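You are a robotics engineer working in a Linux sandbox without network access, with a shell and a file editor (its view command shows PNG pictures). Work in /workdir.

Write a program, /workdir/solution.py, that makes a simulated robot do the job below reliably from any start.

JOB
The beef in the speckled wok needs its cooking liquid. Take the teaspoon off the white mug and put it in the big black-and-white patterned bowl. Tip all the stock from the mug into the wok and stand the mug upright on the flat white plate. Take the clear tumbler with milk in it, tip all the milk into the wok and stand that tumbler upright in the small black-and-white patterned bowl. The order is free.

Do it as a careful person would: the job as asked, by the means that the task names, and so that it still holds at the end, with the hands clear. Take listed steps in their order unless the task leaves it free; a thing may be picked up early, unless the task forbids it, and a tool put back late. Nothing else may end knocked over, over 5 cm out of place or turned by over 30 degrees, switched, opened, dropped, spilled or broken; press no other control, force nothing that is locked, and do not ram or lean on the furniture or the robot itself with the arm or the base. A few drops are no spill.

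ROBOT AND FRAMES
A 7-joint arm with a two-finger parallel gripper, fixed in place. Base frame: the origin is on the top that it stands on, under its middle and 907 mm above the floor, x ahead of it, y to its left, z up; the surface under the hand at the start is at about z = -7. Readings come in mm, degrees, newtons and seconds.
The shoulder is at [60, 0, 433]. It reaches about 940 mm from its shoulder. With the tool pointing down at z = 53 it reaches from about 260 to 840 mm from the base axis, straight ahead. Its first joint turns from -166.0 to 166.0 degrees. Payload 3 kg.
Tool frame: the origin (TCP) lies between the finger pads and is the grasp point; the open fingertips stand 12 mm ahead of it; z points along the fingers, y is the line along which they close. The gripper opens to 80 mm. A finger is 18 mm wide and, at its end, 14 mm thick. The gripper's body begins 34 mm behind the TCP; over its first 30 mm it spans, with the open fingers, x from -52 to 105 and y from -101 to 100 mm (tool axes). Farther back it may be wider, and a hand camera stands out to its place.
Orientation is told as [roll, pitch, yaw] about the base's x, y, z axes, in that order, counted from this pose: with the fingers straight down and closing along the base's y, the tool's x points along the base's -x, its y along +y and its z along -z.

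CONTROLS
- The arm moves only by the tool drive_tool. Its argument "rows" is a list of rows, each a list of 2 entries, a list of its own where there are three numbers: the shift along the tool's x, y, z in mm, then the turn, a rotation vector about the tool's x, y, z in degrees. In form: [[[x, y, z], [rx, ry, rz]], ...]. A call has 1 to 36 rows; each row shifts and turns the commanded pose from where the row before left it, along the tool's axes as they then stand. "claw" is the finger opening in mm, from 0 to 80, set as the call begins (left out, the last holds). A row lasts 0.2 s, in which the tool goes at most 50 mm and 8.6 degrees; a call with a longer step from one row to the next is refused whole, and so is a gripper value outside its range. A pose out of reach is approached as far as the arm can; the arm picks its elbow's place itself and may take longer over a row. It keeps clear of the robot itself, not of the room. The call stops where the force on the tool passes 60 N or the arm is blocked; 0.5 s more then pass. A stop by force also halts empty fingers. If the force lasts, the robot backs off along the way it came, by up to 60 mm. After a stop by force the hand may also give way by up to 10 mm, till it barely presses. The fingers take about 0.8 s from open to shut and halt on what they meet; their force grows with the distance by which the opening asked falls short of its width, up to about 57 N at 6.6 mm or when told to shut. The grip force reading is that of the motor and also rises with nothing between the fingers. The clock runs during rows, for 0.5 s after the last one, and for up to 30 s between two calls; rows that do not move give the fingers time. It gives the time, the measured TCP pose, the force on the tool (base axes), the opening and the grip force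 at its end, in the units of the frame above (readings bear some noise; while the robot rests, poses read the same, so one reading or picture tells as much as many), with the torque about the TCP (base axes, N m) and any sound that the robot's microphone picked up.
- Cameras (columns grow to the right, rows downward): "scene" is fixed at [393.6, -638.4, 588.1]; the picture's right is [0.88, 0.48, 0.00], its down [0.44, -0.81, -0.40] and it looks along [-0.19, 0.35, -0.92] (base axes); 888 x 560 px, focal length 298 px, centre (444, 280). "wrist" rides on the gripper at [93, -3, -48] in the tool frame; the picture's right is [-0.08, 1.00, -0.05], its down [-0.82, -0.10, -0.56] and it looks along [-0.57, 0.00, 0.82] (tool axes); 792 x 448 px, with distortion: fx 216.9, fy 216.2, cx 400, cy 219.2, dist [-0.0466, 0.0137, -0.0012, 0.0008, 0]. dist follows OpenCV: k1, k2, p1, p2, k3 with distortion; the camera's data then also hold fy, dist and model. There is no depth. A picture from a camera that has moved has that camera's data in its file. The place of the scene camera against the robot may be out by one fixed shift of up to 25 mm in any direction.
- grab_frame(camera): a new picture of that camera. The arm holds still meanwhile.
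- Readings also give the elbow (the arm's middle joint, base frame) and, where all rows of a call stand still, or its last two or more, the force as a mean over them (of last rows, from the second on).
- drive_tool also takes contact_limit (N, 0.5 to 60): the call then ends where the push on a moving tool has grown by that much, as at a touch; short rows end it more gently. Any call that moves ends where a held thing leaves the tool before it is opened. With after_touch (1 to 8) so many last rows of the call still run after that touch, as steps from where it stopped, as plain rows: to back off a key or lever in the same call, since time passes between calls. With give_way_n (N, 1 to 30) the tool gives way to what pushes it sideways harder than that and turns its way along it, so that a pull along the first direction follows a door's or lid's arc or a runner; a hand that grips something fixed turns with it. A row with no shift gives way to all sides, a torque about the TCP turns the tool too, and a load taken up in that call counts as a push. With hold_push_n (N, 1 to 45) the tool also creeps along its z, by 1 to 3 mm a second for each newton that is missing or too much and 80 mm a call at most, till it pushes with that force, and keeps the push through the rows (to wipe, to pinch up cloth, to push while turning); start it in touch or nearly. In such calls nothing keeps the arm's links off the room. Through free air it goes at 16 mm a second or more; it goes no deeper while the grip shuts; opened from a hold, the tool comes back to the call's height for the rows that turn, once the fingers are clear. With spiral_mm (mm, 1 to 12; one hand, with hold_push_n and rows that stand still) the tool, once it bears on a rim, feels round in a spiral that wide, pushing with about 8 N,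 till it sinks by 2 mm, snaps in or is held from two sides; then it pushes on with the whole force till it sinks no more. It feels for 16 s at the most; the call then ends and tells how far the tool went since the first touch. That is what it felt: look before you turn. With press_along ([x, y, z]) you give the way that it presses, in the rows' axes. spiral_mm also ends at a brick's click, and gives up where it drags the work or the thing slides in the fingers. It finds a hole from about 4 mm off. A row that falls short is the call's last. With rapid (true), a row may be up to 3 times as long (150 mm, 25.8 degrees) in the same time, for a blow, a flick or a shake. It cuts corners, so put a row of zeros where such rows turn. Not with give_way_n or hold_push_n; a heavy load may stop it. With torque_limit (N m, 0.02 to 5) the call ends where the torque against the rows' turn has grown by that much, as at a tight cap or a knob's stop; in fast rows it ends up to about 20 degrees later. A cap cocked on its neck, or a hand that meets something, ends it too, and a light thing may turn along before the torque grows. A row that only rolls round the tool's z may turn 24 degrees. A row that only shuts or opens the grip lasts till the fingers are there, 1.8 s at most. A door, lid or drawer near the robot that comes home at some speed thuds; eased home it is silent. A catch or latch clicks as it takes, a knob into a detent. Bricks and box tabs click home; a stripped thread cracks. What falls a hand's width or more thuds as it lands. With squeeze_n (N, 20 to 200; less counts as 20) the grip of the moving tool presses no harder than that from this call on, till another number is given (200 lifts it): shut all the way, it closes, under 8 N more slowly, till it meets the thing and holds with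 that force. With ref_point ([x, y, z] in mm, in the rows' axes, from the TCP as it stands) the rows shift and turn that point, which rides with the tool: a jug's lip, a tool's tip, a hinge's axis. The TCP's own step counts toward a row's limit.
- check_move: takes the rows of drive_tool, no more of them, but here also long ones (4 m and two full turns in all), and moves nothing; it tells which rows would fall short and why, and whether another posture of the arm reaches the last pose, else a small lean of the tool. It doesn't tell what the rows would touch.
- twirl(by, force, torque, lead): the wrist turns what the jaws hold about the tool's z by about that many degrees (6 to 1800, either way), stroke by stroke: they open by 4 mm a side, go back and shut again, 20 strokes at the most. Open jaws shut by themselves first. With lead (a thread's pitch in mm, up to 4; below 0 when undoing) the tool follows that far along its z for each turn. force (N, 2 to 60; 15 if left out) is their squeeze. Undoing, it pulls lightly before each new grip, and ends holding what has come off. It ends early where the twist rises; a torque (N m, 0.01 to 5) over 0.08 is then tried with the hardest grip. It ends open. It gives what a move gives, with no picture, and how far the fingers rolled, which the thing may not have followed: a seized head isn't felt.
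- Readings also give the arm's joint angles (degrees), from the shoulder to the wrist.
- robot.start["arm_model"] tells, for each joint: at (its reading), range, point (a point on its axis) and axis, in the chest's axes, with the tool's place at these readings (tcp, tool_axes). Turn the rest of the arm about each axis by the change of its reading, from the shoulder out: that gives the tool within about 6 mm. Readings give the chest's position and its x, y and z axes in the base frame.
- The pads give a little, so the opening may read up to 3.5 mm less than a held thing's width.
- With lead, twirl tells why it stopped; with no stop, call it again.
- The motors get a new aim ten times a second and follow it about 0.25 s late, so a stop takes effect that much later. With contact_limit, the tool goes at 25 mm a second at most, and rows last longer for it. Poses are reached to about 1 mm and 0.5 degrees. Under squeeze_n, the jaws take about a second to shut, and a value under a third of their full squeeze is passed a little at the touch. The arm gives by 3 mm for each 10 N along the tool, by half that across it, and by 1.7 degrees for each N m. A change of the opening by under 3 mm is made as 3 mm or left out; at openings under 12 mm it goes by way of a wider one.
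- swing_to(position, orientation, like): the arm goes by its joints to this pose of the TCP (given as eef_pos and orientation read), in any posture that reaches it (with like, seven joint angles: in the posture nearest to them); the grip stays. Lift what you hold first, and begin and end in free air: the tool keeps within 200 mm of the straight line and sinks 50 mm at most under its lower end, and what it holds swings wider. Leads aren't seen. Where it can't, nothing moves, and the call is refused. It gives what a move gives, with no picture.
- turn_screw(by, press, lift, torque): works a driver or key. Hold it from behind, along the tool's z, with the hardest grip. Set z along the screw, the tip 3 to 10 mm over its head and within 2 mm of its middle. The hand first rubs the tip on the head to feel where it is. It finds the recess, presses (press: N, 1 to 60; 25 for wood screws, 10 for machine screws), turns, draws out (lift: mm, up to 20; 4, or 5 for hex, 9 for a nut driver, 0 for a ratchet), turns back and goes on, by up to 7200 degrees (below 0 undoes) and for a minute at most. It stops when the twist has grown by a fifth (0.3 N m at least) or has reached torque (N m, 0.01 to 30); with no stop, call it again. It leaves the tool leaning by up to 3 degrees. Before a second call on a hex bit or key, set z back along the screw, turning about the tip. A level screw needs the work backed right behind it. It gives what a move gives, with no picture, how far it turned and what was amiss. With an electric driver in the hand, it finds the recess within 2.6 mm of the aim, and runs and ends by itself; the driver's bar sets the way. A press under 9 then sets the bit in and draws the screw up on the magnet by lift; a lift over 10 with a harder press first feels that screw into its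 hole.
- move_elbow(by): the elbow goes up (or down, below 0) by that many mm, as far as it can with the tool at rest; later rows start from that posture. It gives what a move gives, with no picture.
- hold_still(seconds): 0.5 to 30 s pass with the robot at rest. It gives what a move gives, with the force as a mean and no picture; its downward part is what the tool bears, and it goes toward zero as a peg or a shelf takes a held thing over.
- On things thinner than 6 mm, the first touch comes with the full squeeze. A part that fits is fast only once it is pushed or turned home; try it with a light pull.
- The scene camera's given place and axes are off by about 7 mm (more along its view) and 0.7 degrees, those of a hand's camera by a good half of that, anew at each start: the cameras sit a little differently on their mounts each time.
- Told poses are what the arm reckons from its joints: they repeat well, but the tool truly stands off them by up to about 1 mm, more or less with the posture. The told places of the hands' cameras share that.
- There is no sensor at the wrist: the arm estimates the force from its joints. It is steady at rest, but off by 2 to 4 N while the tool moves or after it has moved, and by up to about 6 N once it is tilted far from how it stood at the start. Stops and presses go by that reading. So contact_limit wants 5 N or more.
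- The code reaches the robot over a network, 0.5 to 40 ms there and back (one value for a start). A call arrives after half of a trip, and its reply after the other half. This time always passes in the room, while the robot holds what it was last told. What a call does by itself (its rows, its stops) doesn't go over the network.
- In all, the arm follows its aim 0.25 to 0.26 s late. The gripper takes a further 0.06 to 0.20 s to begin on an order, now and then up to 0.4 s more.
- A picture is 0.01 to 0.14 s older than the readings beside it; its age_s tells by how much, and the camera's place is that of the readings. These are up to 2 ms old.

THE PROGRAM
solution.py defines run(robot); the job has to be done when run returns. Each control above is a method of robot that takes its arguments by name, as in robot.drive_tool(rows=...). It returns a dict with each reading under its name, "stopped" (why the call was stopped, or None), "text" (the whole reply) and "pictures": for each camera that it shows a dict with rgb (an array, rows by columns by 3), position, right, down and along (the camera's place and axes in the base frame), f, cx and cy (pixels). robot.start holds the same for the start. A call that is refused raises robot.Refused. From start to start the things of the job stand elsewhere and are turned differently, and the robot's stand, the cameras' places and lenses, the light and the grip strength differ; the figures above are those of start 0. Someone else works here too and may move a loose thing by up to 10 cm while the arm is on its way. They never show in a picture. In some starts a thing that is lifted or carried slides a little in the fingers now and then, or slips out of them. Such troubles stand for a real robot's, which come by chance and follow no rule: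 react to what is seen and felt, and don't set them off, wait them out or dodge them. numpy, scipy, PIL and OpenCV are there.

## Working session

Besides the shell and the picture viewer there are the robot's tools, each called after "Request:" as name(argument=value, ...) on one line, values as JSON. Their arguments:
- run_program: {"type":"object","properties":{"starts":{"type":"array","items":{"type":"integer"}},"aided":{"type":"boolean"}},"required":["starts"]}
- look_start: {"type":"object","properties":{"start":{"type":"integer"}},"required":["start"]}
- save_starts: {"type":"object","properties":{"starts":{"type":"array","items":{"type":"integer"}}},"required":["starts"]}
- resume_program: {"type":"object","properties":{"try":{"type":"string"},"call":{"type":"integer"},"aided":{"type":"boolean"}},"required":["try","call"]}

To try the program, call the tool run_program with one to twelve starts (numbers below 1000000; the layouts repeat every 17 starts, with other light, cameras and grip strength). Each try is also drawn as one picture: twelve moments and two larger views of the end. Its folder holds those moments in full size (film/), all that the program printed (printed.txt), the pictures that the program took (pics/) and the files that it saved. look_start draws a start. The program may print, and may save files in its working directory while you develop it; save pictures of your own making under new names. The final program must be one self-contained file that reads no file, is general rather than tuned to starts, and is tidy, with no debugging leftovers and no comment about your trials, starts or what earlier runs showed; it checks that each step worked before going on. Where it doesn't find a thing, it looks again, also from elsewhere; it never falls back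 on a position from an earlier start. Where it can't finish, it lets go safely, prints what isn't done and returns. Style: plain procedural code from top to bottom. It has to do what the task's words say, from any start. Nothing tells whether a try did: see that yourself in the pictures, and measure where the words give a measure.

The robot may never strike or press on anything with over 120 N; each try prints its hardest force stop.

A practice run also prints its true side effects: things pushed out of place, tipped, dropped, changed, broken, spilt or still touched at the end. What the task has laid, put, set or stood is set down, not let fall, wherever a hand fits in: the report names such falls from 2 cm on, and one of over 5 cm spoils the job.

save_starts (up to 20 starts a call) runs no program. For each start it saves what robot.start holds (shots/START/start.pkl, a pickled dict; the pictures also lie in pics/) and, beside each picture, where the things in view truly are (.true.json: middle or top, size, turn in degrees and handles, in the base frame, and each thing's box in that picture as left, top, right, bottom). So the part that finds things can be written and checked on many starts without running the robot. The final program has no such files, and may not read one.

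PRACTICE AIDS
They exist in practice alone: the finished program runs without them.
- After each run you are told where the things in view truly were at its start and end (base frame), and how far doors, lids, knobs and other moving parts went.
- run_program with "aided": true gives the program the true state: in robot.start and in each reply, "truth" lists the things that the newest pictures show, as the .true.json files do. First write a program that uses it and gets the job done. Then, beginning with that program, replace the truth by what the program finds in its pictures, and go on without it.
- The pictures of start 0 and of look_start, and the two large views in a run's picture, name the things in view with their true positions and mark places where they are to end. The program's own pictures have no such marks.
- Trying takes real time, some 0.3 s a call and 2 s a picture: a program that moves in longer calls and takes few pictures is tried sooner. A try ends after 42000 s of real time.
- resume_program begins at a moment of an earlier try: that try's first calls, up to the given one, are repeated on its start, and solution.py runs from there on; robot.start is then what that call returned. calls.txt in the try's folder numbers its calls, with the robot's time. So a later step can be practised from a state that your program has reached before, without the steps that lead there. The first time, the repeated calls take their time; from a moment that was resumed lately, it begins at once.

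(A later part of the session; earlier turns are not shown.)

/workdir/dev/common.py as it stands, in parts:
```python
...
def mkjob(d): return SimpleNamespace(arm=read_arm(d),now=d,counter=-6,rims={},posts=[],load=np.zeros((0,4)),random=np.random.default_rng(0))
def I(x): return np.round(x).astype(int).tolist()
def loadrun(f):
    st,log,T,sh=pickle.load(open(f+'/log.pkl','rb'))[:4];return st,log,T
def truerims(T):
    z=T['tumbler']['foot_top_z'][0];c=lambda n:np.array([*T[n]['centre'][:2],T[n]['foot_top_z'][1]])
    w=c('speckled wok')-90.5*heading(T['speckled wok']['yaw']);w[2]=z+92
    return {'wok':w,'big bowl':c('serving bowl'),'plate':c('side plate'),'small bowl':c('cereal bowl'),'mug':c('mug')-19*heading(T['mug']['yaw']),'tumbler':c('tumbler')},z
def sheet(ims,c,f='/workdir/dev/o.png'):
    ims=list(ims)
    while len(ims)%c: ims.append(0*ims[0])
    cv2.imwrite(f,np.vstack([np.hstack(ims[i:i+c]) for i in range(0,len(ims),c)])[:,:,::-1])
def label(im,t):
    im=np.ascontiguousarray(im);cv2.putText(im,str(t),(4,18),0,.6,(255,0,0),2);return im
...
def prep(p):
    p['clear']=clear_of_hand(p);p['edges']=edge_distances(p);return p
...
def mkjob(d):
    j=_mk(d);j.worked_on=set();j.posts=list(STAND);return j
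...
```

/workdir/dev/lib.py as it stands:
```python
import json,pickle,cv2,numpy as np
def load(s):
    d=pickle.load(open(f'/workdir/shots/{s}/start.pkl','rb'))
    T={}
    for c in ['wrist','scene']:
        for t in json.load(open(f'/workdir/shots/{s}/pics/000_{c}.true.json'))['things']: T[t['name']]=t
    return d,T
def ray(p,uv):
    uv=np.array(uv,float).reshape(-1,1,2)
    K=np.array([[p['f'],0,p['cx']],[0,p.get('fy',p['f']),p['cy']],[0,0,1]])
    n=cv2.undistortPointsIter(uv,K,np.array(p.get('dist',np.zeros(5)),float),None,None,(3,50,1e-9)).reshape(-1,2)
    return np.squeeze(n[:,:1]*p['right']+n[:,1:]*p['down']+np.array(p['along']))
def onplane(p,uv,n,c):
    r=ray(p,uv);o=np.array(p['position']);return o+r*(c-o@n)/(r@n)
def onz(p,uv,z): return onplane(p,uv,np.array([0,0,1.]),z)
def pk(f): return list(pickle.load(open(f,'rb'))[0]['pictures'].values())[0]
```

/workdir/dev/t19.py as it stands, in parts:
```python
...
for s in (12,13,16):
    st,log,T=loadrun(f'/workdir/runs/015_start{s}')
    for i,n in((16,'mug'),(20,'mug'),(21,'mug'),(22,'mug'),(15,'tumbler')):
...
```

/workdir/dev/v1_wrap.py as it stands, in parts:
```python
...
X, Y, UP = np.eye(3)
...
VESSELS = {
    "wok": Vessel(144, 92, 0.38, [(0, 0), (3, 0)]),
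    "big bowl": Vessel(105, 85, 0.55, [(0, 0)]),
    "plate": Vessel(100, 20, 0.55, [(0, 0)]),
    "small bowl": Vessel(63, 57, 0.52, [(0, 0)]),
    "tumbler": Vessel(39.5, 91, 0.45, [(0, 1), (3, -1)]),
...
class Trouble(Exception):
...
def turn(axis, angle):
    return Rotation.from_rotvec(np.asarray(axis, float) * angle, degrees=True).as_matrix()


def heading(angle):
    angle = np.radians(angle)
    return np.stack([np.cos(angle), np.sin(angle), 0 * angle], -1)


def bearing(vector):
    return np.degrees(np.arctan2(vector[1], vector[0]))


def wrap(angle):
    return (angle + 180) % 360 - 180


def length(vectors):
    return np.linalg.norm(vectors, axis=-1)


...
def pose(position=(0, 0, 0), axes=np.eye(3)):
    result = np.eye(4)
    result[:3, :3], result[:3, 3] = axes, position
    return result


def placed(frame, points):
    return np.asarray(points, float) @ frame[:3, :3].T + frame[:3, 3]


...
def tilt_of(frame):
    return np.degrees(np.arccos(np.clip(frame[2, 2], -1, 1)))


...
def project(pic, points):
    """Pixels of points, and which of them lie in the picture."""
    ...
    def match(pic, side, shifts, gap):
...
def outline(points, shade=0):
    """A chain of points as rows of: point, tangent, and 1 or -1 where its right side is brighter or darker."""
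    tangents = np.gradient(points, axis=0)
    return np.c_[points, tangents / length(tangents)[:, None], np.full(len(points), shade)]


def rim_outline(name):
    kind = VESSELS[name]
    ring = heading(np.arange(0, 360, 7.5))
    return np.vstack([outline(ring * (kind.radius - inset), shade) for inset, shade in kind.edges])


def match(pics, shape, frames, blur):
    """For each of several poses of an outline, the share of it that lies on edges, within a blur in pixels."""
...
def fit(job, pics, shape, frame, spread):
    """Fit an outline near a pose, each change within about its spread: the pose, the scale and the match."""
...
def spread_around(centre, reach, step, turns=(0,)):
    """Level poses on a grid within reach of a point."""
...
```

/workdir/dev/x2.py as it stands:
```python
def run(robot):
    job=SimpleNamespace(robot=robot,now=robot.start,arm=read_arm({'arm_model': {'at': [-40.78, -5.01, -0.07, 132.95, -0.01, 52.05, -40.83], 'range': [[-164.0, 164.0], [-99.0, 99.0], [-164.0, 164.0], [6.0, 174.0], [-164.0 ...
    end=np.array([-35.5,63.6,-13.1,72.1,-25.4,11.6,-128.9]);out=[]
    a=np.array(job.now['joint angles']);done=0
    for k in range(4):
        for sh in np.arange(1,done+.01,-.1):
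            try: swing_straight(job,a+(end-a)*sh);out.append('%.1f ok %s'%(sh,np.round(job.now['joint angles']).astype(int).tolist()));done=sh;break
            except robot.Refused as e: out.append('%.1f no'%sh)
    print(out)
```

Request:
resume_program(try="015_start12", call=62)

```text
start 12: the program ran to its end; ended at 139 s after 21 calls; force stops 0; side effects: mug is still touched; picture: runs/017_start12/film.png
truly, at the start (base frame, mm): teaspoon middle [688.0, -446.0, 94.0], turned 157.0 degrees; serving bowl middle [928.0, -83.0, 35.0], turned 68.0 degrees; mug middle [671.0, -439.0, 40.0], turned 157.0 degrees; speckled wok middle [386.0, -458.0, 51.0], turned 143.0 degrees; side plate middle [832.0, -328.0, 3.0], turned -170.0 degrees; tumbler middle [642.0, -274.0, 39.0], turned 168.0 degrees; cereal bowl middle [715.0, -101.0, 22.0], turned 64.0 degrees; left zone key middle [376.0, -305.0, -2.0], slid to -0.0 (shut 0.0, open 2.0); minus key middle [282.0, -295.0, -2.0], slid to -0.0 (shut 0.0, open 2.0)
truly, at the end (base frame, mm): teaspoon middle [910.0, -78.0, 20.0], turned 168.0 degrees; serving bowl middle [928.0, -83.0, 35.0], turned 68.0 degrees; mug middle [536.0, -482.0, 161.0], turned 41.0 degrees; speckled wok middle [386.0, -458.0, 51.0], turned 143.0 degrees; side plate middle [832.0, -328.0, 3.0], turned -170.0 degrees; tumbler middle [720.0, -106.0, 51.0], turned 179.0 degrees; cereal bowl middle [721.0, -107.0, 22.0], turned 64.0 degrees; beef chunk middle [524.0, -522.0, 32.0], turned 49.0 degrees; shallot slice middle [501.0, -554.0, 26.0], turned -163.0 degrees; beef chunk middle [486.0, -530.0, 17.0], turned 168.0 degrees; beef chunk middle [492.0, -506.0, 16.0], turned -89.0 degrees; beef chunk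 middle [486.0, -569.0, 17.0], turned 154.0 degrees; beef chunk middle [434.0, -528.0, 31.0], turned -47.0 degrees; beef chunk middle [469.0, -547.0, 17.0], turned 133.0 degrees; beef chunk middle [477.0, -594.0, 19.0], turned -89.0 degrees; beef chunk middle [463.0, -572.0, 17.0], turned -102.0 degrees
truly, parts that move: left zone key slides from 0 (shut) to 2 (open) mm: -0 at the start, -0 to -0 on the way, -0 at the end; minus key slides from 0 (shut) to 2 (open) mm: -0 at the start, -0 to -0 on the way, -0 at the end; plus key slides from 0 (shut) to 2 (open) mm: -0 at the start, -0 to -0 on the way, -0 at the end; right zone key slides from 0 (shut) to 2 (open) mm: -0 at the start, -0 to -0 on the way, -0 at the end; top hob unit pan drawer slides from 0 (shut) to 475 (open) mm: 0 at the start, 0 to 0 on the way, 0 at the end; top left unit drawer slides from 0 (shut) to 475 (open) mm: 0 at the start, 0 to 0 on the way, 0 at the end; second left unit drawer slides from 0 (shut) to 475 (open) mm: 0 at the start, 0 to 0 on the way, 0 at the end
[-44.3, 56.6, -28.6, 102.2, 124.3, 104.0, -148.3]
[-50.9, 60.4, -22.8, 99.2, 128.2, 116.0, -149.9]
```

```bash
cd /workdir/dev && python - <<'E'
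from common import *
P=pickle.load(open(sorted(glob.glob('/workdir/runs/*/P.pkl'))[-1],'rb'))
sheet([label(np.uint8(255*(cv2.resize(p[228:448,370:590],(330,330),interpolation=cv2.INTER_CUBIC)/255)**.5),t) for p,t in zip(P,'115 115+8s 130 145 115 90 55 0 0+4s 0+10s'.split())],5)
E
```

```text
(no output)
```

View /workdir/dev/o.png

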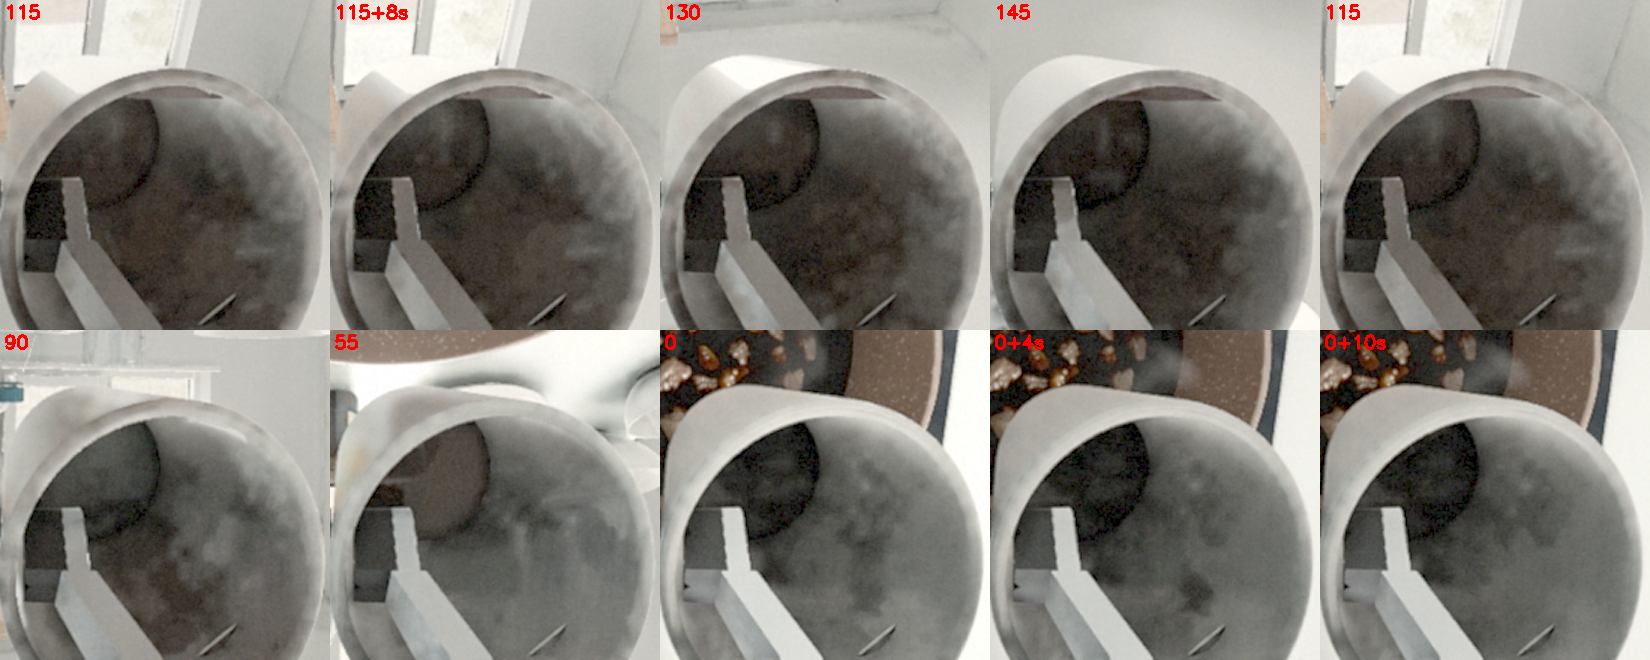

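```bash
cd /workdir/dev && cat > t20.py <<'E'
from common import *
def cup_outline(name, eye, foot, w):
    kind = VESSELS[name]
    half = np.degrees(np.arccos(min(kind.radius / length(eye[:2]), 0.9)))
    arc = heading(bearing(eye) + np.linspace(-half, half, int(24*w)))
    base = arc * foot - UP * kind.height
    sides = [outline(np.linspace(base[end], arc[end] * kind.radius, int(14*w))) for end in (0, -1)]
    return np.vstack([rim_outline(name), outline(base), *sides])
for name,idx,feet in(('tumbler',(11,12,13,14),(32,33,34)),('mug',(18,19,20,21),(36,37,38))):
  for foot in feet:
    for s in (12,13,16):
        st,log,T=loadrun(f'/workdir/runs/015_start{s}');job=mkjob(st);p=log[idx[0]];t=p['truth'][name]
        c=np.array([*t['centre'][:2],t['centre'][2]+t['size'][2]/2])-(19*heading(t['yaw']) if name=='mug' else 0)
        held=np.linalg.inv(p['tool'])@pose(c,turn(UP,bearing(p['tool'][:3,1])+90));out=[]
        for i in idx:
            p=prep(log[i]);pivot=np.linalg.inv(held)[:3,3];cup=p['tool']@held
            sh=cup_outline(name,placed(np.linalg.inv(cup),p['position']),foot,1);sh[:,:3]-=pivot
            fr,sc,score=fit(job,[p],sh,cup@pose(pivot),[4,1,3,2,6,0,1]);D=np.linalg.inv(cup@pose(pivot))@fr
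            out.append('%.2f s%.2f d%s r%.1f p%.1f (T%d)'%(score,sc,I(D[:3,3]),*Rotation.from_matrix(D[:3,:3]).as_rotvec(degrees=True)[:2],p['truth'][name]['tilt']-round(tilt_of(cup))))
        print(name[0],foot,s,' | '.join(out).replace(', ',','))
E
python t20.py
```

```text
t 32 12 0.57 s1.00 d[1,2,0] r0.5 p1.3 (T0) | 0.56 s1.00 d[0,1,-1] r-0.7 p2.5 (T0) | 0.57 s1.00 d[1,1,-2] r-1.6 p-4.6 (T-4) | 0.60 s1.00 d[0,1,-2] r-0.1 p-10.9 (T13)
t 32 13 0.63 s1.00 d[1,1,-1] r-1.5 p2.1 (T1) | 0.63 s1.00 d[0,0,-2] r-2.0 p2.5 (T0) | 0.58 s1.00 d[2,1,-2] r-2.2 p-0.8 (T0) | 0.62 s1.00 d[1,1,0] r-0.7 p1.4 (T0)
t 32 16 0.59 s1.00 d[0,1,-1] r-1.4 p2.8 (T1) | 0.59 s0.99 d[2,1,-2] r-1.7 p0.2 (T0) | 0.58 s1.00 d[2,1,-2] r-1.8 p-2.6 (T-1) | 0.62 s1.00 d[0,1,-2] r-0.9 p-0.1 (T2)
t 33 12 0.60 s0.99 d[1,1,1] r0.4 p2.1 (T0) | 0.59 s1.00 d[0,0,-1] r-0.6 p3.0 (T0) | 0.58 s1.00 d[1,1,-2] r-1.6 p-3.9 (T-4) | 0.60 s0.99 d[0,0,-2] r-0.1 p-10.4 (T13)
t 33 13 0.62 s1.00 d[1,1,-1] r-1.8 p2.4 (T1) | 0.63 s1.00 d[0,1,-1] r-0.5 p3.6 (T0) | 0.59 s1.00 d[2,1,-2] r-2.4 p-0.1 (T0) | 0.64 s1.00 d[1,1,-1] r-1.1 p1.8 (T0)
t 33 16 0.60 s1.00 d[0,1,-2] r-1.5 p3.4 (T1) | 0.58 s1.00 d[1,1,-2] r-1.4 p0.8 (T0) | 0.59 s1.00 d[1,1,-2] r-2.0 p-1.8 (T-1) | 0.60 s1.00 d[0,1,-2] r-1.2 p0.2 (T2)
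t 34 12 0.60 s1.00 d[0,1,0] r0.2 p2.5 (T0) | 0.57 s1.00 d[-1,0,-2] r-0.9 p3.6 (T0) | 0.58 s1.00 d[1,1,-1] r-1.2 p-3.3 (T-4) | 0.61 s1.00 d[1,1,-1] r-0.2 p-11.9 (T13)
t 34 13 0.62 s1.00 d[2,1,0] r-1.1 p1.3 (T1) | 0.63 s1.00 d[0,1,1] r0.8 p3.7 (T0) | 0.61 s1.00 d[2,1,-1] r-1.9 p0.5 (T0) | 0.64 s1.00 d[1,1,-1] r-1.2 p2.2 (T0)
t 34 16 0.59 s1.00 d[0,0,-2] r-1.8 p4.0 (T1) | 0.61 s1.00 d[1,1,-2] r-1.2 p1.3 (T0) | 0.60 s1.00 d[1,1,-2] r-2.2 p-1.3 (T-1) | 0.61 s1.00 d[0,1,-2] r-2.5 p-0.3 (T2)
m 36 12 0.55 s1.00 d[0,1,0] r0.1 p-0.0 (T1) | 0.62 s1.00 d[0,1,0] r0.4 p-0.2 (T0) | 0.49 s1.00 d[0,0,-1] r-0.4 p0.1 (T1) | 0.54 s1.00 d[-1,1,0] r0.6 p-0.0 (T1)
m 36 13 0.55 s1.00 d[0,0,0] r-0.2 p-1.2 (T1) | 0.61 s1.00 d[0,1,0] r-0.1 p-1.2 (T0) | 0.60 s1.00 d[0,0,0] r-0.1 p-1.5 (T-1) | 0.61 s1.00 d[1,0,-1] r-0.4 p-0.7 (T-1)
m 36 16 0.40 s1.00 d[0,0,0] r1.1 p0.4 (T1) | 0.59 s1.00 d[1,0,0] r0.5 p-0.4 (T1) | 0.48 s1.00 d[-2,-2,-1] r-0.4 p9.7 (T0) | 0.57 s1.00 d[0,0,-1] r0.8 p-2.4 (T2)
m 37 12 0.56 s1.00 d[-1,0,-1] r-0.2 p0.6 (T1) | 0.63 s1.00 d[-1,0,-1] r0.2 p0.3 (T0) | 0.47 s1.00 d[-1,0,-1] r-0.7 p0.6 (T1) | 0.54 s1.00 d[-1,0,0] r0.1 p0.6 (T1)
m 37 13 0.58 s1.00 d[0,-1,-1] r-0.0 p-0.7 (T1) | 0.62 s1.00 d[0,-1,0] r0.2 p-0.6 (T0) | 0.59 s1.00 d[0,-1,-1] r-0.4 p-0.9 (T-1) | 0.63 s1.00 d[1,0,-1] r-0.7 p-0.3 (T-1)
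m 37 16 0.39 s1.00 d[0,-1,-1] r0.6 p0.7 (T1) | 0.61 s1.00 d[1,-1,-1] r0.1 p0.0 (T1) | 0.48 s1.00 d[-2,-2,-1] r-0.6 p10.2 (T0) | 0.58 s1.00 d[1,-1,-1] r0.4 p-1.8 (T2)
m 38 12 0.56 s1.00 d[-1,0,-1] r-0.6 p1.2 (T1) | 0.63 s1.00 d[-1,0,-1] r-0.1 p0.7 (T0) | 0.47 s1.00 d[-1,0,-1] r-0.3 p1.3 (T1) | 0.54 s1.00 d[-1,0,-1] r-0.2 p1.2 (T1)
m 38 13 0.58 s1.00 d[0,-1,-1] r-0.4 p-0.2 (T1) | 0.61 s1.00 d[0,-1,-1] r-0.1 p-0.2 (T0) | 0.61 s1.00 d[0,-1,-1] r-0.8 p-0.4 (T-1) | 0.64 s1.00 d[1,0,-1] r-1.1 p0.4 (T-1)
m 38 16 0.38 s1.00 d[0,-1,-1] r0.1 p1.0 (T1) | 0.62 s1.00 d[0,-1,-1] r-0.2 p0.8 (T1) | 0.50 s1.00 d[1,-1,-1] r0.0 p0.7 (T0) | 0.57 s1.00 d[1,-1,-1] r-0.2 p-1.2 (T2)
```

```bash
cd /workdir/dev && cat > t21.py <<'E'
from common import *
def handle_outline(a=(36,31),b=(26,21),zc=-42,w=5):
    arc=heading(np.linspace(-75,75,14))[:,[0,2,1]]
    return np.vstack([outline(arc*[r[0],0,r[1]]+[40,y,zc]) for r in(a,b) for y in(-w,w)])
ims=[];runs=[(12,s) for s in range(12)]+[(13,s) for s in range(12,16)]
for r,s in runs:
    st,log,T=loadrun(f'/workdir/runs/0{r}_start{s}');T=log[2].get('truth',T);R,z=truerims(T);P=[prep(p) for p in log[:3]];A=np.arange(0,360,4);tr=T['mug']['yaw']+180
    F=spread_around(R['mug'],0,1,A);o=[]
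    for sh in(handle_outline(),handle_outline((37,31),(28,22),-42,3),handle_outline((35,29),(29,23),-42,5)):
        sc=match(P,sh,F,1.5);k=sc.argmax();o.append('%4d %.2f/%.2f'%(wrap(A[k]-tr),sc[np.abs(wrap(A-tr))<15].max(),sc[np.abs(wrap(A-tr))>30].max()))
    print(s,*o,sep=' | ')
    if s in(0,5,13):
      for p in P:
        u=project(p,R['mug']-UP*35+heading(tr)*20)[0];im=cv2.resize(cv2.getRectSubPix(p['rgb'],(120,120),tuple(map(float,u))),(360,360),interpolation=cv2.INTER_CUBIC)
        for v in project(p,placed(pose(R['mug'],turn(UP,tr)),handle_outline()[:,:3]))[0]: cv2.circle(im,tuple(I((v-u)*3+179.5)),1,(255,0,0),-1)
        ims.append(im)
sheet(ims,5)
E
python t21.py
```

```text
0 | -179 0.18/0.36 |  177 0.24/0.37 | -179 0.20/0.36
1 |  175 0.14/0.35 |  179 0.14/0.41 |  179 0.16/0.40
2 |  179 0.16/0.38 |  179 0.17/0.39 |  179 0.17/0.39
3 | -178 0.09/0.35 | -178 0.10/0.44 | -178 0.10/0.39
4 |  179 0.11/0.39 | -173 0.10/0.40 | -169 0.11/0.34
5 | -178 0.16/0.37 | -178 0.12/0.40 | -178 0.16/0.39
6 | -178 0.10/0.38 | -178 0.10/0.42 | -178 0.12/0.42
7 |  178 0.09/0.35 |  178 0.11/0.39 | -178 0.10/0.39
8 | -180 0.13/0.36 | -176 0.12/0.39 | -180 0.12/0.36
9 |  179 0.11/0.33 | -177 0.08/0.37 | -177 0.10/0.35
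10 | -180 0.09/0.41 | -180 0.10/0.38 | -180 0.09/0.36
11 |  179 0.11/0.30 |  179 0.09/0.39 |  179 0.11/0.36
12 | -177 0.13/0.35 |  179 0.17/0.41 |  179 0.15/0.39
13 | -165 0.09/0.39 | -169 0.11/0.44 | -165 0.10/0.41
14 | -172 0.11/0.40 | -168 0.10/0.43 | -180 0.09/0.44
15 | -178 0.08/0.38 | -178 0.11/0.36 | -178 0.10/0.41
```

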